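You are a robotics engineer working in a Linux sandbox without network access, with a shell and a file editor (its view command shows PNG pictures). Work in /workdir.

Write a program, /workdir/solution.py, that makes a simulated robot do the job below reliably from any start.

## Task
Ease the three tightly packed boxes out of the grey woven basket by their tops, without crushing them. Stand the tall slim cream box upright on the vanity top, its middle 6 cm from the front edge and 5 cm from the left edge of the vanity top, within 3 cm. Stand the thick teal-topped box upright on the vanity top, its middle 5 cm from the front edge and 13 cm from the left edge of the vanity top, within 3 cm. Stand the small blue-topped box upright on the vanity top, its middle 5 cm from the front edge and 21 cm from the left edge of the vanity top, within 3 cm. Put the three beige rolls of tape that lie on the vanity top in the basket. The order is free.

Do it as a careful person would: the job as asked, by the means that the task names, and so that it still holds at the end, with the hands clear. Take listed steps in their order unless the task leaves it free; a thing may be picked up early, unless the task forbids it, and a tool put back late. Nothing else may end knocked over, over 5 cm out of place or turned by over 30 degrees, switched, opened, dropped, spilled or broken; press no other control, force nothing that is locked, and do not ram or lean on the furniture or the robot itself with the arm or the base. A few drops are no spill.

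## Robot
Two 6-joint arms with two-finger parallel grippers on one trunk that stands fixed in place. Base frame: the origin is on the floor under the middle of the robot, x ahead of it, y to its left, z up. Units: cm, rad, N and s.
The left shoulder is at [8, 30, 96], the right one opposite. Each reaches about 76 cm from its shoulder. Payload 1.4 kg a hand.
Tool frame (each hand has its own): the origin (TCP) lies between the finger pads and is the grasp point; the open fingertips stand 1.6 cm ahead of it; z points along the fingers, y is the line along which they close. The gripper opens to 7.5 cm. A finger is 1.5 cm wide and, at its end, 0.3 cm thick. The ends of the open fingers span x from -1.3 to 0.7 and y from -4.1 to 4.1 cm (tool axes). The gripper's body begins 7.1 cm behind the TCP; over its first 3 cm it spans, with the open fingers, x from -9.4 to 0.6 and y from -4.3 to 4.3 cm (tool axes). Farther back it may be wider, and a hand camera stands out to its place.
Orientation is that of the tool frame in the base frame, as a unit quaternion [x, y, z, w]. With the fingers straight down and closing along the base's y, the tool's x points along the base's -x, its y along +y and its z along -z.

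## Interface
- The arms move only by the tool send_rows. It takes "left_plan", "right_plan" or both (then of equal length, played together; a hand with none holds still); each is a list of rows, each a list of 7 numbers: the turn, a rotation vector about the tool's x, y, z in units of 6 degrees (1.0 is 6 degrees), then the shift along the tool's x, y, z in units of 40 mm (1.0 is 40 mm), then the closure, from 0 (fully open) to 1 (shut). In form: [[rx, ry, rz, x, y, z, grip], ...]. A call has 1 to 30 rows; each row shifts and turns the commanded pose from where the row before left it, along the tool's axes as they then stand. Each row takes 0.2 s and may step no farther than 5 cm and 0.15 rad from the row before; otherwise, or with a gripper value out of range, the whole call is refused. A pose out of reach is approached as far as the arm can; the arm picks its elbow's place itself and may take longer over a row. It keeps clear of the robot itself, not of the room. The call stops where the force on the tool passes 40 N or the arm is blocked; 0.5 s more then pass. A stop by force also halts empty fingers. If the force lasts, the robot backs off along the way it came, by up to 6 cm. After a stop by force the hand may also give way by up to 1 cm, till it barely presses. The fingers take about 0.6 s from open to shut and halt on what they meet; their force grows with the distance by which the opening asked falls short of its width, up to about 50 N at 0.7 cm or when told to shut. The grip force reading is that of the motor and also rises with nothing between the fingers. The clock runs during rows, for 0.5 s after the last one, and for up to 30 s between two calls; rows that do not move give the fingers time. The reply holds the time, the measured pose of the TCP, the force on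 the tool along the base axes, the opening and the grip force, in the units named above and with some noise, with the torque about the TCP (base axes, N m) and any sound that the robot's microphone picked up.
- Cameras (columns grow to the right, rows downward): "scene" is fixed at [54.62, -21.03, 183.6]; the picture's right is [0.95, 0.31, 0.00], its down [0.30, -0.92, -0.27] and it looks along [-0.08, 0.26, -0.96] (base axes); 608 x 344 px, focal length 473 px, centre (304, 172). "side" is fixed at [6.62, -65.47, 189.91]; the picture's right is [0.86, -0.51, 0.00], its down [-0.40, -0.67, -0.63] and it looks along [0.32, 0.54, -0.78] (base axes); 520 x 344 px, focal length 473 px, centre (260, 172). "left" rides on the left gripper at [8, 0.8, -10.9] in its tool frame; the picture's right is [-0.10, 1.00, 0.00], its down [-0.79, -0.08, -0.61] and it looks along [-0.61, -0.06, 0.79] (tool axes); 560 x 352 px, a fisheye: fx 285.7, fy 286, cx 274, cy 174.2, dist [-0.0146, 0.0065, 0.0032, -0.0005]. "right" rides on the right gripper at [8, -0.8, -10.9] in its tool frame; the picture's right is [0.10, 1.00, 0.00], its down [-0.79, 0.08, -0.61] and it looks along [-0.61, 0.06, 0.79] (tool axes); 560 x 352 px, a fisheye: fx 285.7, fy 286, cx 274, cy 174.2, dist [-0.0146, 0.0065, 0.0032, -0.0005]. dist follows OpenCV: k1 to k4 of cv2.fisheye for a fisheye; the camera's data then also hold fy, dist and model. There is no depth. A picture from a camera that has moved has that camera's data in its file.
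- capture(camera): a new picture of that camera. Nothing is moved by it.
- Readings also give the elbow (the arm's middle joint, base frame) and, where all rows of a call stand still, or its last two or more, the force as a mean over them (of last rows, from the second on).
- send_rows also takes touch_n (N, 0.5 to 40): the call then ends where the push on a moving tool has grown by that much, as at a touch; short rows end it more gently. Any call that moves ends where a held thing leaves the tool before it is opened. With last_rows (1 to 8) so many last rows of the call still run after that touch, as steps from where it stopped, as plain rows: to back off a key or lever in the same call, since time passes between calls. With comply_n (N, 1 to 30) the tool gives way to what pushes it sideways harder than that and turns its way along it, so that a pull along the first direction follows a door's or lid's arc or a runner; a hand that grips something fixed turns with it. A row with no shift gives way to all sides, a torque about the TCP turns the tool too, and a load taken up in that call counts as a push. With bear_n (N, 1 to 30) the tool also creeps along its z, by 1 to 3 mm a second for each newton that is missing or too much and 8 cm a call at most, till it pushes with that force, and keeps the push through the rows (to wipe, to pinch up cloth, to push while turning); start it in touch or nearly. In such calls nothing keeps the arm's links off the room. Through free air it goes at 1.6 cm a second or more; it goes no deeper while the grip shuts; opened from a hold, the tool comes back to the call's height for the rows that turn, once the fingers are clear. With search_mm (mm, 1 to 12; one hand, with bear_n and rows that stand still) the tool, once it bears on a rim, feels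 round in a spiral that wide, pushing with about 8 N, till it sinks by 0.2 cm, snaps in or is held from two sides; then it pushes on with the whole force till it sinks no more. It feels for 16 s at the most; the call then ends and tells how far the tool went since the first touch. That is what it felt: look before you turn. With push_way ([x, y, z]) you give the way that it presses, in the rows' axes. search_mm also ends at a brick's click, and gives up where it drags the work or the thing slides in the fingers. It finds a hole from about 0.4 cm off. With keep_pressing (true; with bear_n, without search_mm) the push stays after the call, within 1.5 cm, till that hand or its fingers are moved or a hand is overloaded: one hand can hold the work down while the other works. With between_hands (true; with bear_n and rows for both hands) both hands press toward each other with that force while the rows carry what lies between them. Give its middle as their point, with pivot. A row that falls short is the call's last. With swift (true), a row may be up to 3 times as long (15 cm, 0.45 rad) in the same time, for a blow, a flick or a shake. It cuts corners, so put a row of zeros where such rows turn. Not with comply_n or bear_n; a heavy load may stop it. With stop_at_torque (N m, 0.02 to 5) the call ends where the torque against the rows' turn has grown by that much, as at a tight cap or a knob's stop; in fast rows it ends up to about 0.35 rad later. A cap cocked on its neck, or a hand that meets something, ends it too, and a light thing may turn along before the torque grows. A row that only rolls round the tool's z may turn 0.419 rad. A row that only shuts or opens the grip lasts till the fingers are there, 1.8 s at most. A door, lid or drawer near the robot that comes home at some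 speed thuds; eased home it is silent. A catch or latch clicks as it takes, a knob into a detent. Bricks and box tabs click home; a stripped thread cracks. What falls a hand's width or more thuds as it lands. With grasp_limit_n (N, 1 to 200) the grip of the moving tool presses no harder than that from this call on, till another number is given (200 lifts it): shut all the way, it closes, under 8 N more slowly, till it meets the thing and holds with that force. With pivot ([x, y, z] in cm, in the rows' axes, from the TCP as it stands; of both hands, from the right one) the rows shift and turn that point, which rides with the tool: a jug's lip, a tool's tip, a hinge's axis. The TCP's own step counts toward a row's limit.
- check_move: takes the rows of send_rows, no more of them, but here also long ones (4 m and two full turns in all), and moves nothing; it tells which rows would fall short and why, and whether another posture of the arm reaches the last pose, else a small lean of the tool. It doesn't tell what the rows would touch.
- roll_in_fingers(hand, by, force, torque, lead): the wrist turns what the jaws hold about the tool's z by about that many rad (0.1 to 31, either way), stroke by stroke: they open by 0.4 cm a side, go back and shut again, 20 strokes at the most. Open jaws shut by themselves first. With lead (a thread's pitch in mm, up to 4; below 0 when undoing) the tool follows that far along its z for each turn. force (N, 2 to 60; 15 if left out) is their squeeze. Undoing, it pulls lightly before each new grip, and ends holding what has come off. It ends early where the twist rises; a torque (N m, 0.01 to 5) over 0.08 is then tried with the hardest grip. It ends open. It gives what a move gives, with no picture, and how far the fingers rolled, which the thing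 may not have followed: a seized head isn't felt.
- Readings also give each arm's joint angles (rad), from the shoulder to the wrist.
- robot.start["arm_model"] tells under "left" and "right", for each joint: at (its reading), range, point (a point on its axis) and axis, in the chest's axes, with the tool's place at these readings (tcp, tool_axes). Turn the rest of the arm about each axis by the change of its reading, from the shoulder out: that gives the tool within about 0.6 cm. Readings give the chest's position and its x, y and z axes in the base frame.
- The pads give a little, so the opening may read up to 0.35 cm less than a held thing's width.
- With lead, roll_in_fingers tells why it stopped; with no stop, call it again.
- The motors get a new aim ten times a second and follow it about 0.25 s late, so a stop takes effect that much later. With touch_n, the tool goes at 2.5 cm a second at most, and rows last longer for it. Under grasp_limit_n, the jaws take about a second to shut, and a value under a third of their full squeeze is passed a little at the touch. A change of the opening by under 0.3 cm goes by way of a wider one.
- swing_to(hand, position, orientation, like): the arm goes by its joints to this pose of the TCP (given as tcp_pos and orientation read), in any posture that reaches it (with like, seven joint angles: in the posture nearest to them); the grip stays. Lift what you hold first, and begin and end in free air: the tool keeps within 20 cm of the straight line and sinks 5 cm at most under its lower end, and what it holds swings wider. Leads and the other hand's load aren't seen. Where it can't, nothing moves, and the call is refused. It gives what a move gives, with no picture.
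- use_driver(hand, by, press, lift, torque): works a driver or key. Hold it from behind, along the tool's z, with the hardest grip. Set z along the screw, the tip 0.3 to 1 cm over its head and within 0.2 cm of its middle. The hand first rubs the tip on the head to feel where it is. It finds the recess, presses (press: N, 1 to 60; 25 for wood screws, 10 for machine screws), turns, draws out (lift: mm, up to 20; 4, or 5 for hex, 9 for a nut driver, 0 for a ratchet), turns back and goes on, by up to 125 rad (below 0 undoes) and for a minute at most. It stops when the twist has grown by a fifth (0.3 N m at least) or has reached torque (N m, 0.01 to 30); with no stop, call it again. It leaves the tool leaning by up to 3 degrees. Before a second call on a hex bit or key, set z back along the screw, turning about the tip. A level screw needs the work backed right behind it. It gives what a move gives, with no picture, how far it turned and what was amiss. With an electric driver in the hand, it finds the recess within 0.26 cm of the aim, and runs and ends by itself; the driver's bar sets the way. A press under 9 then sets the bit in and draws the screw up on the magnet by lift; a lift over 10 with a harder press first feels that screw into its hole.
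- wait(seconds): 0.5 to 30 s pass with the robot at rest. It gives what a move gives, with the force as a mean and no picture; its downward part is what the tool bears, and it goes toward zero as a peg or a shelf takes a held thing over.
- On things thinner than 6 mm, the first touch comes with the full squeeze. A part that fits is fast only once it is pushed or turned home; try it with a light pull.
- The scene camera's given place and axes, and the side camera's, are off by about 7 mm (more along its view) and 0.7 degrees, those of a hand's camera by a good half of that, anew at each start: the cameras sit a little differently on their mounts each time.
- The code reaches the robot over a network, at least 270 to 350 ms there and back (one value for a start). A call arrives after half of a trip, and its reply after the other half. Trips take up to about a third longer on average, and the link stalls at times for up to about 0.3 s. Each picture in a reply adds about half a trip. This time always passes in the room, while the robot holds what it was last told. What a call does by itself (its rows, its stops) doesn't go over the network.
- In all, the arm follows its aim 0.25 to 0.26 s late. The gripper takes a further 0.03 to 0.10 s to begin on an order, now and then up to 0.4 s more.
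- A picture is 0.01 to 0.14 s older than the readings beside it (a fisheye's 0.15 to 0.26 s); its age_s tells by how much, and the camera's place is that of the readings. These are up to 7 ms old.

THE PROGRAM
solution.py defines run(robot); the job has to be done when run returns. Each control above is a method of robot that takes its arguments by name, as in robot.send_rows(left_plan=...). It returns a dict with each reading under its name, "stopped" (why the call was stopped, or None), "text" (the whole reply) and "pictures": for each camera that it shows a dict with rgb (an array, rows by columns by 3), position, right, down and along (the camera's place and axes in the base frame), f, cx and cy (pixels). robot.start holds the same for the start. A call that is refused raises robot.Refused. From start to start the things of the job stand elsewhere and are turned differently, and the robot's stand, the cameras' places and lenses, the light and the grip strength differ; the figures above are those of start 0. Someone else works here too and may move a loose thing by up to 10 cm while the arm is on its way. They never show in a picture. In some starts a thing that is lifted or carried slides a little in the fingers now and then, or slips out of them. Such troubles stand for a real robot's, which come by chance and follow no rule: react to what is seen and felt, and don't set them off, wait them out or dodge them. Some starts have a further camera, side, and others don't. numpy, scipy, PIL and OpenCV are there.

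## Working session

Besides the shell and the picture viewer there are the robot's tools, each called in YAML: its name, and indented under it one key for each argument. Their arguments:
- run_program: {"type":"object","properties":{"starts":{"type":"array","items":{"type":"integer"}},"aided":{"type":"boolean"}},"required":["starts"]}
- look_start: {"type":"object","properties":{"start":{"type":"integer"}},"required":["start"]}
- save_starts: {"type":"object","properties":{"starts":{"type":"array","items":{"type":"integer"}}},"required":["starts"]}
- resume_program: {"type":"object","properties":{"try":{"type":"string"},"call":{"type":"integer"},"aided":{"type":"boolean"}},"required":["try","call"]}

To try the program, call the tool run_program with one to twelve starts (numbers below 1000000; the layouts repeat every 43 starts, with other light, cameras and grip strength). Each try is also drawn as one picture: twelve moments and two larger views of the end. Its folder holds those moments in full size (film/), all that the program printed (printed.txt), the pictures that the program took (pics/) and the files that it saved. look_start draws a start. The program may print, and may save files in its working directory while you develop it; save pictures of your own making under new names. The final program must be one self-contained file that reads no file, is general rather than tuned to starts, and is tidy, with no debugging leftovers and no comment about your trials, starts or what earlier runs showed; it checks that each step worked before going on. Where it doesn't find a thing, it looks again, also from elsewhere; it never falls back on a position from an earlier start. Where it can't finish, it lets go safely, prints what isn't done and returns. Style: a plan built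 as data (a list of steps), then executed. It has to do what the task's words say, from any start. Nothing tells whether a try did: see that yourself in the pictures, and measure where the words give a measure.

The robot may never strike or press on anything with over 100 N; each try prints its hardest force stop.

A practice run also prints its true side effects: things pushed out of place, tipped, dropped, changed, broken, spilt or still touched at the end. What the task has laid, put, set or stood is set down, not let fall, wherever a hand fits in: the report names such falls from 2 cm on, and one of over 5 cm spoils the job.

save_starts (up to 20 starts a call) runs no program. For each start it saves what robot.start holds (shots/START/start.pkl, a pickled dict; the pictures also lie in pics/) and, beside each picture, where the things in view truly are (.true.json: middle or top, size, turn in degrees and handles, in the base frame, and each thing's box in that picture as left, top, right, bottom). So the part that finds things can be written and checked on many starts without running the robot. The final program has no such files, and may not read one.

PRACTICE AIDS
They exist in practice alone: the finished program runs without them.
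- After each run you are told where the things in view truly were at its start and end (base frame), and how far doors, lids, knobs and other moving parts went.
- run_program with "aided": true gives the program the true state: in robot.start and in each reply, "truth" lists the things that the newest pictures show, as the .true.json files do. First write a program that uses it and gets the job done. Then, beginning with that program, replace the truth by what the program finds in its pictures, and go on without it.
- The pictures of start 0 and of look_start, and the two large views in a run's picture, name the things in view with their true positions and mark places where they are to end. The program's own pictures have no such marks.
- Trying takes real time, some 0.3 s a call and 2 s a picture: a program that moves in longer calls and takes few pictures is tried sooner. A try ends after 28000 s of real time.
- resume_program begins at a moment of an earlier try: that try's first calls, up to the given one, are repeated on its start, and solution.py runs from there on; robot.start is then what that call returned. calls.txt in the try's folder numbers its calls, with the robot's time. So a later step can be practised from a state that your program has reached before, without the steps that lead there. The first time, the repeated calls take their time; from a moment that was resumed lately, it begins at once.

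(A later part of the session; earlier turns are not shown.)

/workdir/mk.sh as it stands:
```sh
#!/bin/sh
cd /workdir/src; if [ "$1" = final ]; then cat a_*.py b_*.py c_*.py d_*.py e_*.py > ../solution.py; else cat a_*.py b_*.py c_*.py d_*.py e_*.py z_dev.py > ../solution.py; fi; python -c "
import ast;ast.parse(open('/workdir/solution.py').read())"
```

```bash
cd /workdir && cat src/d_find.py
```

```text
# ---------------------------------------------------------------- finding things

# The colour of a thing's top against the picture's usual colour, and how far it may differ:
# brightness, red and blue, as logarithms.
TINTS = {"cream": ((0.6, -0.06, 0.02), (0.3, 0.09, 0.09)),
         "teal": ((0.2, -0.85, 0.14), (0.4, 0.3, 0.12)),
         "blue": ((-0.1, -0.4, 0.55), (0.5, 0.3, 0.25)),
         "roll": ((0.48, 0.02, -0.1), (0.3, 0.08, 0.08)),
         "basket": ((-0.8, -0.12, 0.12), (0.6, 0.1, 0.1))}
# What rises across the top's front edge (the doors are bluer) and across its left edge (the sealant is
# lighter, the tiles are redder): the part of the colour, over what distance either way, and by how much.
BEYOND_THE_TOP = ([(2, 0.5, 0.2)], [(0, 0.3, 0.5), (1, 1.5, 0.15)])
# The least evidence for a thing to count as found, and the most for it to count as gone.
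FOUND = {"box": 0.33, "basket": 0.27, "roll": 0.45, "roll on edge": 0.38}
GONE = 0.17


def model(name):
    """The named thing, standing on the vanity top."""
    kind = "box" if name in BOXES else name.split()[0]
    size = BOXES.get(name, BASKET if kind == "basket" else ROLL)
    return Thing(name, kind, size, [0, 0, TOP + size[2] / 2])


def models(name):
    """The named thing in each way that it may stand: a roll can also land on its edge."""
    thing = model(name)
    return [thing, thing.at(thing.pos, about(0, np.pi / 2)).standing(TOP)] if thing.kind == "roll" else [thing]


def likeness(view, thing):
    """From 0 to 1: how much each pixel has the colour of the thing's top."""
    key = thing.name.split()[0]
    if key not in view.likenesses:
        colour, spread = TINTS[key]
        view.likenesses[key] = np.exp(-0.5 * (((view.tint - colour) / spread) ** 2).sum(2)).astype(np.float32)
    return view.likenesses[key]


def marks(thing):
    """Points on the thing's top, and points just off it, in its own frame."""
    x, y, z = thing.half
    a = np.arange(16) * np.pi / 8
    ring = np.c_[np.cos(a), np.sin(a)]
    if thing.on_edge:
        tread = [(*(x * point), side * z) for point in ring[2:7] for side in (-0.5, 0.5)]
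        return np.array(tread), np.insert(ring * (x + 1.3), 1, 0.0, axis=1)
    if thing.kind == "roll":
        on, off = ring * (x + ROLL_HOLE) / 2, np.r_[ring * 0.4 * ROLL_HOLE, ring * (x + 1)]
    else:
        on = lattice((x - 0.5, (x - 0.5) / 3), (y - 0.4, (y - 0.4) / 2))
        off = ring / np.abs(ring).max(1, keepdims=True) * [x + 0.9, y + 0.9]
    return [np.c_[points, np.full(len(points), z)] for points in (on, off)]


def evidence(views, group, others, shifts, colourless=0.2):
    """How much of the things' edges and colours the pictures show at each shift, and how much they could show.

    Edges without the right colour count by the share colourless.
    """
    shown, showable = np.zeros(len(shifts)), 0.0
    for view, thing in itertools.product(views, group):
        blockers = [other for other in [*group, *others] if other.name != thing.name]
        points, directions, share = view.visible(thing, blockers, 3.0)
        if len(points) < 8:
            continue
        normal = view.edges(thing.place(points), directions @ thing.R.T)[1]
        score = view.match(view.pixels(thing.place(points) + shifts[:, None]), normal).mean(1)
        top = thing.place(marks(thing)[0])
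        top = top[view.shows(top, blockers)]
        if len(top) >= 5 and view.pose[0][2] > thing.top + 5:
            colour = sample(likeness(view, thing), view.pixels(top + shifts[:, None])).mean(1)
            score = score * np.clip(colourless + 1.3 * colour, 0, 1)
        elif view.fisheye is None or thing.kind == "roll":
            continue
        shown, showable = shown + share * score, showable + share
    return shown, showable


def best_near(views, group, others, reach, step, turns):
    """Shift the things together, and turn them about the first, to where they fit best.

    Gives a figure to compare fits by, the evidence, and the things.
    """
    shifts = level_lattice(reach, step)
    best = (-np.inf, 0.0, group)
    for spin in about(2, np.radians(turns)):
        turned = [thing.at(group[0].pos + spin @ (thing.pos - group[0].pos), spin @ thing.R) for thing in group]
        shown, showable = evidence(views, turned, others, shifts)
        i = shown.argmax()
        if shown[i] - 0.2 * showable > best[0]:
            best = (shown[i] - 0.2 * showable, shown[i] / (showable + 0.1), [t.at(t.pos + shifts[i]) for t in turned])
    return best


def around(centre, reach):
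    """Spots to search."""
    return level_lattice(reach, 0.6) + centre


def proposals(views, thing, others, spots, count):
    """The poses over these spots at which the pictures have most of the thing's colour and shape."""
    spots = spots * [1, 1, 0] + thing.pos[2] * UP
    for other in others:
        if thing.kind in (other.kind, "roll"):
            inside = box_distance(other.local(spots)[:, :2], other.half[:2] * (0.7 if other.kind == "roll" else 1))
            spots = spots[inside > 0.5 * thing.half[1]]
    spins = about(2, np.radians([0.0] if thing.is_round else np.arange(-90, 90, 15))) @ thing.R
    scores = np.zeros((len(spins), len(spots)))
    for view in views:
        like = likeness(view, thing) * view.free
        for other in others:
            if other.kind == "box":
                cv2.fillConvexPoly(like, cv2.convexHull(view.pixels(other.place(other.skin())).astype(np.int32)), 0.3)
        for i, spin in enumerate(spins):
            for points, weight in zip(marks(thing), (1.0, -0.7)):
                scores[i] += weight * sample(like, view.pixels(spots[:, None] + points @ spin.T)).mean(1)
    for _ in range(min(count, len(spots))):
        i, j = np.unravel_index(scores.argmax(), scores.shape)
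        yield thing.at(spots[j], spins[i])
        scores[:, np.linalg.norm(spots - spots[j], axis=1) < 2.0] = -9


def seek(views, group, others, spots):
    """Search the spots for things that go with the first of them. Gives the evidence and the things."""
    lead, fits = group[0], [(-np.inf, 0.0, group)]
    others = [other for other in others if all(other.name != thing.name for thing in group)]
    for guess in proposals(views, lead, others, spots, 6):
        spin = about(2, (guess.yaw - lead.yaw + np.pi / 2) % np.pi - np.pi / 2)
        moved = [thing.at(guess.pos + spin @ (thing.pos - lead.pos), spin @ thing.R) for thing in group]
        fit = best_near(views, moved, others, 1.6, 0.2, [0.0] if lead.is_round else np.arange(-12, 13, 3.0))
        skin = fit[2][0].place(lead.skin())
        if not lead.on_edge or all(other.distance(skin).min() > -0.4 for other in others):
            fits.append(fit)
    return max(fits, key=lambda fit: fit[0])[1:]


def is_gone(views, thing, others):
    """Whether the pictures show that the thing is not where it is taken to be. A roll may lie in the hand's shadow."""
    shifts = level_lattice(2.4, 0.15)
    shown, showable = evidence(views, [thing], others, shifts, 0.45 if thing.kind == "roll" else 0.2)
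    here = shown[np.linalg.norm(shifts, axis=1) < 0.8].max()
    return showable > 0.4 and here < max(GONE * showable, 0.7 * shown.max())


def beige_in_basket(view, world):
    """How many square cm of the basket's opening have the colour of a roll rather than the basket's."""
    basket, step = world["basket"], 0.3
    x, y, z = basket.half - [1.0, 1.0, BASKET_WALL]
    opening = basket.place(lattice((x, step), (y, step), (0, 1)) + z * UP)
    tint = sample(view.tint, view.pixels(opening[view.shows(opening, world.without("basket"))]))
    from_roll, from_basket = (np.linalg.norm((tint - TINTS[key][0])[:, 1:], axis=1) for key in ("roll", "basket"))
    return step ** 2 * np.sum((from_roll < from_basket) & (tint[:, 0] > -0.3))


def packed(order, teal):
    """The basket with the boxes side by side in it in this order, around the teal one. That comes first."""
    widths = np.array([BOXES[name][1] for name in order]) + 0.25
    across = dict(zip(order, np.cumsum(widths) - widths / 2 - widths.sum() / 2), basket=0.0)
    group = [model(name) for name in ("teal", "cream", "blue", "basket")]
    heights = {thing.name: thing.half[2] - teal.half[2] - BASKET_WALL * (thing.kind == "basket") for thing in group}
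    return [thing.at(teal.place(np.array([0, across[thing.name] - across["teal"], heights[thing.name]])), teal.R)
            for thing in group]


def seek_basket(view):
    """Search all that the arm can reach for the packed basket. Gives the evidence and the things."""
    teal = model("teal")
    teal.pos[2] += BASKET_WALL
    guesses = [best_near([view], [guess], [], 1.6, 0.2, np.arange(-12, 13, 4.0))
               for guess in proposals([view], teal, [], around([62.0, 0.0, TOP], 42), 3)]
    teal = max(guesses, key=lambda fit: fit[0])[2][0]
    fits = [best_near([view], packed(order, teal), [], 3.0, 0.3, np.arange(-90, 90, 6.0))
            for order in itertools.permutations(BOXES)]
    _, score, group = best_near([view], max(fits, key=lambda fit: fit[0])[2], [], 0.6, 0.1, np.arange(-4, 4.1, 1.0))
    return score, group


def vanity_edge(vanity, eye, axis):
    """Points on the outline of the rounded front edge (axis 0) or on the joint with the wall (axis 1)."""
    x, y, z = vanity.half
    if axis == 1:
        return vanity.place(segment([2 - x, y - WALL_JOINT, z], [30 - x, y - WALL_JOINT, z], 0.6)[0])
    centre = np.array([NOSE - x, NOSE - z])
    to_eye = vanity.local(eye)[::2] - centre
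    grazing = np.arctan2(to_eye[1], to_eye[0]) + np.arccos(min(1.0, NOSE / np.linalg.norm(to_eye)))
    nose = centre + NOSE * np.array([np.cos(grazing), np.sin(grazing)])
    return vanity.place(segment([nose[0], y - 50, nose[1]], [nose[0], y - 2, nose[1]], 0.6)[0])


def seek_vanity(views, things):
    """Find the front edge and the joint with the wall by their change of colour. Gives the evidence and the top."""
    spots = np.array([thing.pos for thing in things])
    vanity, scores = vanity_at(spots[:, 0].min() - 7, spots[:, 1].max() + 15), [0.0, 0.0]
    for reach, (axis, outward) in itertools.product((11.0, 2.0), enumerate(np.diag([-1.0, 1.0, 0.0])[:2])):
        shifts = np.arange(-reach, reach, 0.1)[:, None] * outward
        shown, showable = 0.0, 15
        for view in views:
            points = vanity_edge(vanity, view.pose[0], axis) + shifts[:, None]
            free = view.shows(points.reshape(-1, 3), things).reshape(len(shifts), -1)
            free &= (view.pose[0] - points) @ outward > 12 if axis == 0 else True
            for channel, width, rise in BEYOND_THE_TOP[axis]:
                inside, beyond = (sample(view.tint, view.pixels(points + way * outward))[..., channel]
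                                  for way in (-width, width))
                shown = shown + (np.clip((beyond - inside) / rise, -1, 1) * free).sum(1) / len(BEYOND_THE_TOP[axis])
            showable = showable + free.sum(1)
        best = np.argmax(shown / showable)
        vanity, scores[axis] = vanity.at(vanity.pos + shifts[best]), np.max(shown / showable)
    return min(scores), vanity
```

```bash
cd /workdir && sed -n 1,330p src/e_job.py
```

```text
# ---------------------------------------------------------------- choosing grasps and places

CRAMPED = -0.9   # a grasp with less room than this is not tried


def heading_of(box):
    return (np.degrees(box.yaw) + 90) % 180 - 90


def box_grasp(box, tilt, ahead, depth):
    return grasp_pose(box, heading_of(box), tilt, ahead, box.top - depth)


def roll_grasp(roll, heading, tilt):
    return grasp_pose(roll, heading, tilt, 0.2, TOP + (1.5 if roll.on_edge else 0.35))


def plan_place(world, box, goal, wish, yaw):
    """The box at the free place nearest to the wish, well within the goal's tolerance."""
    spots = level_lattice(2.0, 0.1) + [*goal, TOP + box.half[2]]
    spots = spots[np.linalg.norm(spots[:, :2] - goal, axis=1) < 2.0]
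    for spot in spots[np.argsort(np.linalg.norm(spots[:, :2] - wish, axis=1))]:
        target = box.at(spot, about(2, yaw + box.yaw - np.radians(heading_of(box))))
        skin = target.place(target.skin())
        if all(d.min() > 0.5 for kind, d in world.without(box.name).distances(skin) if kind != "top"):
            return target
    raise Trouble(f"the place for the {box.name} is taken")


def plan_rest(hand, world):
    """The held thing at a near and roomy place on the vanity top where the hand can put it down."""
    load = hand.load
    upright = load.standing(TOP)
    spots = world.on_top(level_lattice(18, 0.8) + upright.pos)
    spots = spots[spots[:, 0] > world.front + max(2.7, load.half[0])]
    spots = spots[np.min([d for kind, d in world.distances(spots) if kind != "top"], 0) > load.half[1]]
    best = (-np.inf, None)
    for angle in np.arange(-3, 4) * 0.25:
        turned = upright.at(upright.pos, about(2, angle) @ upright.R)
        p, R = carried(hand.pose, load, turned)
        p, R = p + spots - upright.pos, np.tile(R, (len(spots), 1, 1))
        usable = hand.reaches(p, R, 1.5) & hand.reaches(p + 3 * UP, R, 0.5)
        spare = room(hand, world, p[usable] + 1.2 * UP, R[usable], hand.gap + 0.9, hand.held)
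        for spot, free in zip(spots[usable][spare > 0], spare[spare > 0]):
            score = min(free, 0.9) - 0.05 * np.linalg.norm(spot - upright.pos) - 0.3 * abs(angle)
            best = max(best, (score, turned.at(spot)), key=lambda pair: pair[0])
    if best[1] is None:
        raise Trouble(f"there is no place to put the {load.name} down")
    return best[1]


def plan_box(hand, world, box, target):
    """A grasp at the box's top that suits both taking it and setting it down, and the slope to come in on."""
    others, width = world.without(box.name), 2 * box.half[1]
    lift = UP * (world["basket"].top + 3.0 - box.foot if world.in_basket(box) else 2.0)
    best = (-np.inf, None, None)
    choices = itertools.product(range(45, 91, 3), (1.5, 0.5, -0.7, -1.9), (4.0, 3.0, 2.0, 1.1), (42, 62))
    for tilt, ahead, depth, slope in choices:
        grasp = box_grasp(box, tilt, ahead, depth)
        place = carried(grasp, box, target)
        taking = stack([backed(grasp, distance, slope) for distance in (0, 2.5, 5.0, 7.5)])
        leaving = stack([backed(place, distance, 45) for distance in (0, 2.5, 5.5)])
        slack = STRETCH - hand.joints(*stack([shifted(grasp, lift)]))[1][0]
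        if slack < -0.7 or not hand.reaches(*join([taking, leaving, stack([shifted(place, 3 * UP)])]), 0.5).all():
            continue
        spare = min(room(hand, others, *taking, width + 1.3).min(), room(hand, others, *leaving, width + 0.9).min(),
                    box.distance(grasp[0] + BODY[:, :3] @ grasp[1].T).min() - 0.8)
        score = (3 * min(spare, 0.0) + 0.4 * min(spare, 0.7) + 0.15 * min(slack, 0.8) + 0.08 * min(slack, 2.5)
                 + 0.15 * depth + 0.12 * min(ahead, 0.5) - 0.003 * tilt - 0.002 * slope)
        best = max(best, (score, spare, ((tilt, ahead, depth), slope)), key=lambda choice: choice[0])
    if best[1] is None or best[1] < CRAMPED:
        raise Trouble(f"there is no way to grasp the {box.name}")
    return best[2]


def plan_roll(hand, world, roll, tried):
    """How much room the best grasp of the roll has, and its heading and tilt. Grasps like those tried come last."""
    choices = np.array(list(itertools.product(range(-60, 41, 5), range(20, 76, 5)))) * [SIGN[hand.side], 1]
    if roll.on_edge:
        choices = choices[np.abs((choices[:, 0] - np.degrees(roll.yaw) + 45) % 90 - 45) < 8]
    grasps = [roll_grasp(roll, *choice) for choice in choices]
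    ways = [stack([backed(grasp, distance, 65) for grasp in grasps]) for distance in (0, 2.5, 5.5)]
    usable = np.all([hand.reaches(*way, 0.5) for way in ways], 0)
    if not usable.any():
        return -np.inf, None
    choices = choices[usable]
    spare = np.min([room(hand, world.without(roll.name), p[usable], R[usable], 6.3, low=True) for p, R in ways], 0)
    cost = np.abs(choices - [-10 * SIGN[hand.side], 50]) @ [0.002, 0.006]
    cost += 0.6 * np.maximum(hand.joints(*ways[0])[1][usable] - STEADY, 0)
    for choice in tried:
        cost += 0.3 * (np.linalg.norm(choices - choice, axis=1) < 12)
    best = np.argmax(np.minimum(spare, 1.0) - cost)
    return spare[best], choices[best]


def plan_drop(hand, world, held, earlier):
    """The lowest pose in the basket that the hand can get to with the roll, and the pose above it to begin at."""
    basket = world["basket"]
    spots = basket.place(lattice((1.7, 0.85), (2.4, 0.6), (0, 1)))
    R = np.array([aim(heading, tilt) for heading in range(-20, 51, 5) for tilt in range(30, 86, 4)])
    spots, R = np.repeat(spots, len(R), 0), np.tile(R, (len(spots), 1, 1))
    p = spots - R @ held.pos
    near = hand.reaches(p + 4 * UP, R, 0.2)
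    spots, p, R = spots[near], p[near], R[near]
    to_heap = basket.pos[2] - TOP - 1.8 - 1.4 * len(earlier)
    sink = np.minimum(headroom(hand, world, p, R, held.width() + 0.75, held), to_heap)
    p = p - sink[:, None] * UP
    slant = np.arccos(np.abs((R @ held.R)[:, 2, 2]).clip(0, 1))
    over_rim = np.maximum(2.6, 1.8 + held.half[0] * np.sin(slant))
    above = p + np.maximum(2.0, basket.half[2] + sink + over_rim)[:, None] * UP
    stretch = np.maximum(hand.joints(p, R)[1], hand.joints(above, R)[1])
    cost = 1.5 * slant - sink + 0.1 * np.linalg.norm(spots - basket.pos, axis=1) + 0.5 * np.maximum(stretch - STEADY, 0)
    for before in earlier:
        cost += 0.2 * np.maximum(0, 4 - np.linalg.norm(spots[:, :2] - before.pos[:2], axis=1))
    cost[~(hand.reaches(p, R, 0.5) & hand.reaches(above, R, 0.5))] = np.inf
    if not np.isfinite(cost).any():
        raise Trouble("the hand cannot get to the basket")
    best = cost.argmin()
    return (p[best], R[best]), (above[best], R[best])


def release_height(hand, world):
    """How low the hand can bring a roll in the basket."""
    roll = model("roll")
    p, R = roll_grasp(roll, 0, 55)
    try:
        return plan_drop(hand, world, roll.at((roll.pos - p) @ R, R.T), [])[0][0][2]
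    except Trouble:
        return np.inf


# ---------------------------------------------------------------- the work

GRIP_FORCE = {"cream": 15, "teal": 17, "blue": 12, "roll": 15}   # N: firm, and far from what dents a box
SEEN = 0.25   # how well a thing's edges must match in the hand's picture for it to count as seen
REST = {"left": (np.array([28.0, 30.0, 100.0]), aim(0, 5)), "right": (np.array([28.0, -40.0, 96.0]), aim(0, 0))}


class Job:
    """The robot and what it knows of the scene."""

    def __init__(self, robot):
        self.robot = robot
        self.hands = {side: Hand(robot, side) for side in SIGN}
        self.hand = self.hands["left"]   # the one at work
        self.cameras = {name: None for name in ("scene", "side") if name in robot.start["pictures"]}
        self.world = None
        self.origin = None    # the held thing as it stood before it was taken
        self.stowed = {}      # each roll in the basket, as it was let go
        self.tried = {}       # the grasps that each hand has tried on each roll

    # ---- seeing

    def fixed_view(self, camera):
        view = View(self.robot.capture(camera=camera)["pictures"][camera])
        view.pose = self.cameras[camera] or view.pose
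        for hand in self.hands.values():
            mask_arm(view, hand)
        return view

    def fixed_views(self):
        return [self.fixed_view(camera) for camera in self.cameras]

    def hand_view(self):
        hand = self.hand
        view = View(hand.still_picture())
        if not hand.sightings:
            hand.mount = find_mount(view, hand.side)
        mask_hand(view, hand)
        view.pose = camera_pose(hand)
        return view

    def look(self, target=None):
        """Look with the hand's camera. Gives the view; fails if the target should show in it and does not."""
        view, world = self.hand_view(), self.world
        if self.hand.held:
            register_load(self.hand, view, world)
        scores = register(self.hand, view, list(world), [world.vanity], target)
        if scores.get(target, 1) < SEEN and view.visible(world[target], [*world, world.vanity])[2] > 0.25:
            raise Trouble(f"the {target} is not where it should be")
        return view

    def outlooks(self):
        """Views to find the basket in: the fixed cameras', then the hand's from several places."""
        for camera in self.cameras:
            yield self.fixed_view(camera)
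        for y in (20.0, 5.0, -10.0):
            self.hand.move((np.array([34.0, y, 112.0]), aim(0, 30)), speed=3)
            yield self.hand_view()

    def go_to_lookout(self, basket, aside):
        """Take the open hand to where its camera has the basket, the things around it and the front edge in view."""
        heading = 0 if self.hand.side == "left" else 15
        x, y, _ = basket.pos + about(2, np.radians(heading)) @ [-24.5, aside - 3, 0]
        spot = np.array([min(x, 50), y, 105] if self.world is None else [min(x, self.world.front - 11), y, 107])
        poses = [(spot - down * UP, aim(heading, 39 + 3 * down)) for down in range(8)]
        pose = poses[self.hand.reaches(*stack(poses), 1.0).argmax()]
        if self.world is None:
            self.hand.move(pose, speed=3)
        else:
            self.travel(pose)
        self.hand.open_to(OPEN)

    def take_bearings(self, basket, things):
        """Find out for the first time where the hand truly is. Gives its view."""
        hand = self.hand
        for aside in (0.0, -5.0, -10.0):
            self.go_to_lookout(basket, aside)
            view = self.hand_view()
            first_bearing(hand, view, things)
            scores = register(hand, view, things)
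            if sum(score > 0.35 for score in scores.values()) > len(things) / 2:
                return view
            hand.error, hand.sightings = np.zeros(6), []
        raise Trouble("the hand's camera does not show the things where the others do")

    def survey(self):
        """Clear the view, find everything, and bring all the cameras in line with one another."""
        for side, hand in self.hands.items():
            hand.move(REST[side], speed=3)
        for view in self.outlooks():
            score, things = seek_basket(view)
            if score > FOUND["box"]:
                break
        else:
            raise Trouble("the packed basket is not to be seen")
        basket = things[-1]
        for name in ROLLS:
            score, found = seek([view], [model(name)], things, around(basket.pos, 34))
            if score > FOUND["roll"]:
                things += found
        views = [self.take_bearings(basket, things)]
        for camera in list(self.cameras):
            view = self.fixed_view(camera)
            if bring_in_line(view, things) > 0.3:
                self.cameras[camera] = view.pose
                views.append(view)
            else:
                del self.cameras[camera]
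        for aside in (-6.0, -12.0, None):
            score, vanity = seek_vanity(views, things)
            if score > 0.25:
                break
            if aside is None:
                raise Trouble("the edges of the vanity top are not to be seen")
            self.go_to_lookout(basket, aside)
            views.append(self.hand_view())
            register(self.hand, views[-1], things)
        self.world = World(vanity, things, [model(name).at(basket.pos) for name in ROLLS])
        self.update(views)

    def find(self, views, name, near):
        """Search the views for a thing that is not in the model, and put it there. Gives whether it was found."""
        spots = self.world.on_top(around(near, 34 if name in ROLLS else 15))
        for guess in models(name) if name in self.world.lost else [model(name)]:
            score, (thing,) = seek(views, [guess], self.world, spots)
            if score > FOUND["roll on edge" if thing.on_edge else thing.kind]:
                break
        else:
            return False
        if thing.kind == "box" and self.world.in_basket(thing):
            thing, = best_near(views, [self.world.landed(thing)], self.world, 0.6, 0.1, [-2, 0, 2])[2]
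        thing.doubt = 0.6
        self.world = self.world.including(thing)
        return True

    def find_lost(self, views):
        for last in sorted(self.world.lost.values(), key=lambda thing: -thing.half[2]):
            self.find(views, last.name, last.pos)

    def update(self, views):
        """Search the views for what is lost, has moved or has come out of the basket again."""
        self.find_lost(views)
        world = self.world
        gone = [thing for thing in world if is_gone(views, thing, world)]
        if any(thing.kind == "basket" for thing in gone):
            group = sorted(filter(world.in_basket, world), key=lambda thing: -thing.top)
            score, found = seek(views, group, world, around(group[0].pos, 14))
            if score > FOUND["basket"]:
                world = world.including(*found)
                gone = [thing for thing in world if thing.kind != "basket" and is_gone(views, thing, world)]
        self.world = world.losing(*gone)
        if gone:
            self.find_lost(views)
        for name, roll in list(self.stowed.items())[-1:]:
            if self.find(views, name, roll.pos):
                del self.stowed[name]
        for view in views:
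            if view.fisheye is None:
                refine(view, list(self.world))

    def check_scene(self):
        """Look with a fixed camera whether anything has been moved, and follow it. Gives the names of what has."""
        before = self.world
        for camera in list(self.cameras)[:1]:
            view = self.fixed_view(camera)
            if any(is_gone([view], thing, before) for thing in before):
                self.update([view, *map(self.fixed_view, list(self.cameras)[1:])])
            else:
                refine(view, list(before))
        now = self.world.things
        return [thing.name for thing in before
                if thing.name not in now or np.linalg.norm(now[thing.name].pos - thing.pos) > 0.8]

    def overview(self):
        """Take the hand out of the way and look with all cameras, again if something is lost. Gives the views."""
        self.update(self.fixed_views())
        for aside in (0.0, -9.0):
            self.go_to_lookout(self.world.known["basket"], aside)
            views = [self.look(), *self.fixed_views()]
            self.update(views)
            if not self.world.lost:
                break
        return views

    # ---- handling

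    def travel(self, goal, speed=1.6):
        self.hand.move(*route(self.hand, self.world, goal), speed=speed)

    def use(self, side):
        """Let that hand take over, the other one drawing back."""
        if side != self.hand.side:
            self.travel(REST[self.hand.side])
            self.hand = self.hands[side]
        if not self.hand.sightings:
            self.take_bearings(self.world["basket"], list(self.world))

    def close_in(self, name, grasp_of, gap, slope):
```

```bash
cd /workdir && sed -n 331,640p src/e_job.py
```

```text
        """Go to the grasp, looking on the way and following the thing as it is seen."""
        hand = self.hand
        self.travel(backed(grasp_of(self.world[name]), 7.5, slope))
        hand.open_to(gap)
        if moved := self.check_scene():
            raise Trouble(f"the {moved[0]} has moved")
        for distance in (7.5, 3.0, 0.0):
            for _ in range(4):
                hand.settle(backed(grasp_of(self.world[name]), distance, slope), 0.12 + 0.05 * distance)
                self.look(name)
                off = backed(grasp_of(self.world[name]), distance, slope)[0] - hand.pose[0]
                if np.linalg.norm(off) < 0.25 + 0.1 * distance:
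                    break

    def take(self, name):
        hand, thing = self.hand, self.world[name]
        gap, hand.empty_sag = hand.gap, hand.sag
        hand.shut(GRIP_FORCE[name.split()[0]])
        if abs(hand.gap - hand.in_tool_frame(thing).width() + 0.15) > 0.55:
            hand.open_to(gap)
            raise Trouble(f"the fingers missed the {name}")
        hand.held, self.origin = hand.in_tool_frame(thing), thing
        hand.held.pos[1] = 0.0
        if self.world.in_basket(thing):
            for other in filter(self.world.in_basket, self.world):
                other.doubt = 0.6
        self.world = self.world.without(name)

    def take_roll(self, name):
        hand = self.hand
        tried = self.tried.setdefault((hand.side, name), [])
        spare, grasp = plan_roll(hand, self.world, self.world[name], tried)
        if spare < CRAMPED:
            raise Trouble(f"there is no way to grasp the {name}")
        tried.append(grasp)
        self.close_in(name, lambda roll: roll_grasp(roll, *grasp), 6.3 + np.clip(spare - 0.4, 0, 0.8), 65)
        self.take(name)
        hand.move(backed(hand.pose, 4.0, 75), speed=1.0)

    def holds(self):
        return self.hand.held is not None and self.hand.gap > self.hand.held.width() - 0.8

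    def check_hold(self):
        if not self.holds():
            raise Trouble(f"the {self.origin.name} slipped out")

    def grasp_depth(self):
        return self.hand.load.top - (self.hand.pose[0] + self.hand.pose[1] @ TIP)[2]

    def lift_out(self):
        """Ease the held box up, nearer too where the arm is short, till it is well over the rim. Draw it back."""
        hand, basket, depth = self.hand, self.world["basket"], self.grasp_depth()
        axis = np.abs(basket.R[0]).argmax()
        back = -basket.R[:, axis] * np.sign(basket.R[0, axis])
        p, R = hand.pose
        hand.move((p + 1.3 * UP, R), speed=0.8)
        for _ in range(7):
            load, p[2] = hand.load, hand.pose[0][2]
            to_front = (basket.pos - load.pos) @ back + basket.half[axis] - load.half[0]
            rise = min(5.5, basket.top + 4.4 - load.foot)
            give = 3.0 if load.foot > basket.top + 0.5 else max(to_front - BASKET_WALL - 0.6, 0.0)
            spots = [p + up * UP + way * back for up in np.arange(rise, 0.6, -0.2)
                     for way in np.arange(0, give + 0.1, 0.25)]
            spot = next((spot for spot in spots if hand.reaches(*stack([(spot, R)]), 0.2)[0]), None)
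            if spot is None or rise < 1.0:
                break
            p = spot
            hand.move((p, R), speed=0.8)
            self.check_hold()
            self.look()
            if self.grasp_depth() < 0.5 * depth:
                raise Trouble(f"the {load.name} has slid down in the fingers")
        if hand.load.foot < basket.top + 2.5:
            raise Trouble(f"the {load.name} does not clear the rim")
        options = [shifted(hand.pose, back + 0.3 * UP + side * R[:, 1]) for side in (0, -0.8, 0.8)]
        clear = options[np.argmax(room(hand, self.world, *stack(options), hand.gap, hand.held).round(1))]
        hand.move(clear, shifted(clear, (to_front + 2 * load.half[0] + 0.2) * back), speed=1.0)
        self.check_hold()
        self.look()

    def set_down(self, choose_place):
        """Bring the held thing over a place that is still free when it gets there, stand it there and let go."""
        hand = self.hand
        for _ in range(3):
            target = choose_place()
            self.travel(shifted(carried(hand.pose, hand.load, target), 3.0 * UP), speed=1.2)
            self.check_hold()
            self.look()
            if not self.check_scene():
                break
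        self.travel(shifted(carried(hand.pose, hand.load, target), UP), speed=1.2)
        self.check_hold()
        self.look()
        self.lower(carried(hand.pose, hand.load, target))

    def lower(self, place):
        """Go down in small steps, to the place and if need be farther, till the hand is held up. Then let go."""
        hand = self.hand
        for height in np.arange(hand.pose[0][2] - place[0][2] - 0.6, -3.5, -0.4):
            if hand.move(shifted(place, height * UP), speed=0.4, free=False)[2] < -0.65:
                break
            self.check_hold()
        else:
            raise Trouble(f"the {self.origin.name} met no ground")
        hand.sag = hand.empty_sag
        hand.move(hand.pose, free=False)
        self.look()
        self.world = self.world.including(self.world.landed(hand.load))
        hand.let_go(0.9, rows=3)
        self.back_off()

    def back_off(self):
        for slope in (45, 25, 0):
            pose = backed(self.hand.pose, 5.5, slope)
            if self.hand.reaches(*stack([pose]))[0]:
                self.hand.move(pose, speed=1.0)
                break

    def put_down(self):
        """Get rid of what is held without letting it fall: back into its slot if it is still in it, else nearby."""
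        hand, load = self.hand, self.hand.load
        if load.kind == "box" and self.world.in_basket(load) and load.foot < self.world["basket"].top + 0.5:
            self.lower(carried(hand.pose, load, self.origin))
            return
        try:
            self.set_down(lambda: plan_rest(hand, self.world))
        except Trouble:
            if not self.holds() or hand.load.pos[0] < self.world.front + 2:
                raise
            self.lower(shifted(hand.pose, (TOP - hand.load.foot) * UP))

    def recover(self):
        """After a trouble: put down what is still held, get clear, and look at everything anew."""
        hand = self.hand
        if hand.held:
            hand.send([[0.0] * 6 + [hand.closure]] * 2)
        if self.holds():
            self.put_down()
        else:
            if hand.held:
                load, hand.held, hand.sag = hand.load, None, hand.empty_sag
                if load.kind == "roll" and self.world.in_basket(load):
                    self.stowed[load.name] = load
                else:
                    self.world = self.world.losing(self.world.landed(load))
            self.back_off()
        self.overview()

    # ---- the kinds of steps

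    def clear_place(self, box, spot):
        """Move aside any roll that has come to lie where the box is to stand."""
        place = Thing("place", "box", 2 * box.half, [*spot, TOP + box.half[2]])
        for roll in self.world:
            if roll.kind == "roll" and place.distance(roll.pos) < roll.half[0]:
                self.take_roll(roll.name)
                self.set_down(lambda: plan_rest(self.hand, self.world.including(place)))

    def stand_box(self, name, goal, wish, yaw):
        self.use("left")
        self.check_scene()
        self.clear_place(self.world[name], wish)
        box = self.world[name]
        grasp, slope = plan_box(self.hand, self.world, box, plan_place(self.world, box, goal, wish, yaw))
        self.close_in(name, lambda box: box_grasp(box, *grasp), 2 * box.half[1] + 1.3, slope)
        self.take(name)
        if self.world.in_basket(self.origin):
            self.lift_out()
        self.set_down(lambda: plan_place(self.world, self.origin, goal, wish, yaw))
        self.look(name)

    def choose_roll(self):
        """The hand and the roll to go on with: a low release and a roomy grasp count, an earlier failure against."""
        choices = []
        for side, hand in self.hands.items():
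            height = release_height(hand, self.world) - 0.7 * (hand is self.hand)
            for name in set(ROLLS) & set(self.world.things) if np.isfinite(height) else ():
                tried = self.tried.get((side, name), [])
                spare, _ = plan_roll(hand, self.world, self.world[name], tried)
                if spare > CRAMPED + 0.1:
                    choices.append((min(spare, 1.5) - 0.6 * height - len(tried), side, name))
        if not choices:
            raise Trouble("there is no roll to be seen that a hand can bring to the basket")
        return max(choices)[1:]

    def stow_roll(self):
        self.check_scene()
        side, name = self.choose_roll()
        self.use(side)
        self.take_roll(name)
        hand = self.hand
        for _ in range(3):
            self.check_hold()
            self.travel(plan_drop(hand, self.world, hand.held, self.stowed.values())[1])
            self.check_hold()
            self.look()
            if not self.check_scene():
                break
        low, above = plan_drop(hand, self.world, hand.held, self.stowed.values())
        self.travel(above, speed=1.0)
        hand.settle(above, 0.2)
        hand.move(low, speed=0.7)
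        self.check_hold()
        self.stowed[name] = hand.load
        hand.let_go(0.75, rows=2)
        hand.move(above, speed=1.0)
        views = self.overview()
        if name in self.stowed and max(beige_in_basket(view, self.world) for view in views) < 1.0:
            self.world = self.world.losing(self.world.landed(self.stowed.pop(name)))
        if name not in self.stowed:
            raise Trouble(f"the {name} does not show in the basket")


# ---------------------------------------------------------------- the plan

class Stand(NamedTuple):
    """Stand a box that far from the front and left edges; aside and yaw leave room for the hand."""
    box: str
    front: float
    left: float
    aside: tuple
    yaw: float

    def goal(self, world):
        return np.array([world.front + self.front, world.left - self.left])

    def is_done(self, job):
        box = job.world.things.get(self.box)
        return box is not None and np.linalg.norm(box.pos[:2] - self.goal(job.world)) < 2.4

    def is_ready(self, job):
        return True

    def do(self, job):
        goal = self.goal(job.world)
        job.stand_box(self.box, goal, goal + self.aside, np.radians(self.yaw))

    def __str__(self):
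        return f"stand the {self.box} box {self.front} cm from the front edge and {self.left} cm from the left edge"


class Stow(NamedTuple):
    """Put a roll in the basket, to make that many."""
    count: int

    def is_done(self, job):
        return len(job.stowed) >= self.count

    def is_ready(self, job):
        emptied = all(name in job.world.things and not job.world.in_basket(job.world[name]) for name in BOXES)
        return emptied and len(job.stowed) == self.count - 1

    def do(self, job):
        job.stow_roll()

    def __str__(self):
        return f"put roll {self.count} of {len(ROLLS)} in the basket"


PLAN = [Stand("cream", 6, 5, (-1.1, 0.5), 13),
        Stand("teal", 5, 13, (-0.3, 1.0), 5),
        Stand("blue", 5, 21, (-0.4, 1.2), 0),
        Stow(1), Stow(2), Stow(3)]
TRIES = 6


def recover(job):
    """Get back to a safe and known state, though something may go wrong on the way there too."""
    for _ in range(2):
        try:
            return job.recover()
        except Trouble as trouble:
            print("while recovering:", trouble)
    job.recover()


def execute(job, plan):
    """Do the first step that is still open, again and again, till a last look all round finds none."""
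    tries, checked = dict.fromkeys(plan, 0), False
    while True:
        ready = (step for step in plan if tries[step] < TRIES and step.is_ready(job) and not step.is_done(job))
        step = next(ready, None)
        if step is None and checked:
            return
        checked = step is None
        try:
            if step is None:
                job.overview()
            else:
                tries[step] += 1
                step.do(job)
        except Trouble as trouble:
            print(f"{step or 'last look'}: {trouble}")
            recover(job)


def run(robot):
    job = Job(robot)
    try:
        job.survey()
        execute(job, PLAN)
    except Trouble as trouble:
        print("giving up:", trouble)
    for step in PLAN:
        if job.world is None or not step.is_done(job):
            print("not done:", step)
```

```bash
cd /workdir && mkdir -p bak/src7 && cp src/*.py bak/src7/ && ./mk.sh final && wc -l solution.py && grep -n "open(\|truth\|pickle\|import " solution.py; python -m pyflakes solution.py 2>/dev/null
```

```text
1811 solution.py
8:import copy
9:import itertools
10:from typing import NamedTuple
12:import cv2
13:import numpy as np
14:from scipy.spatial.transform import Rotation
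```

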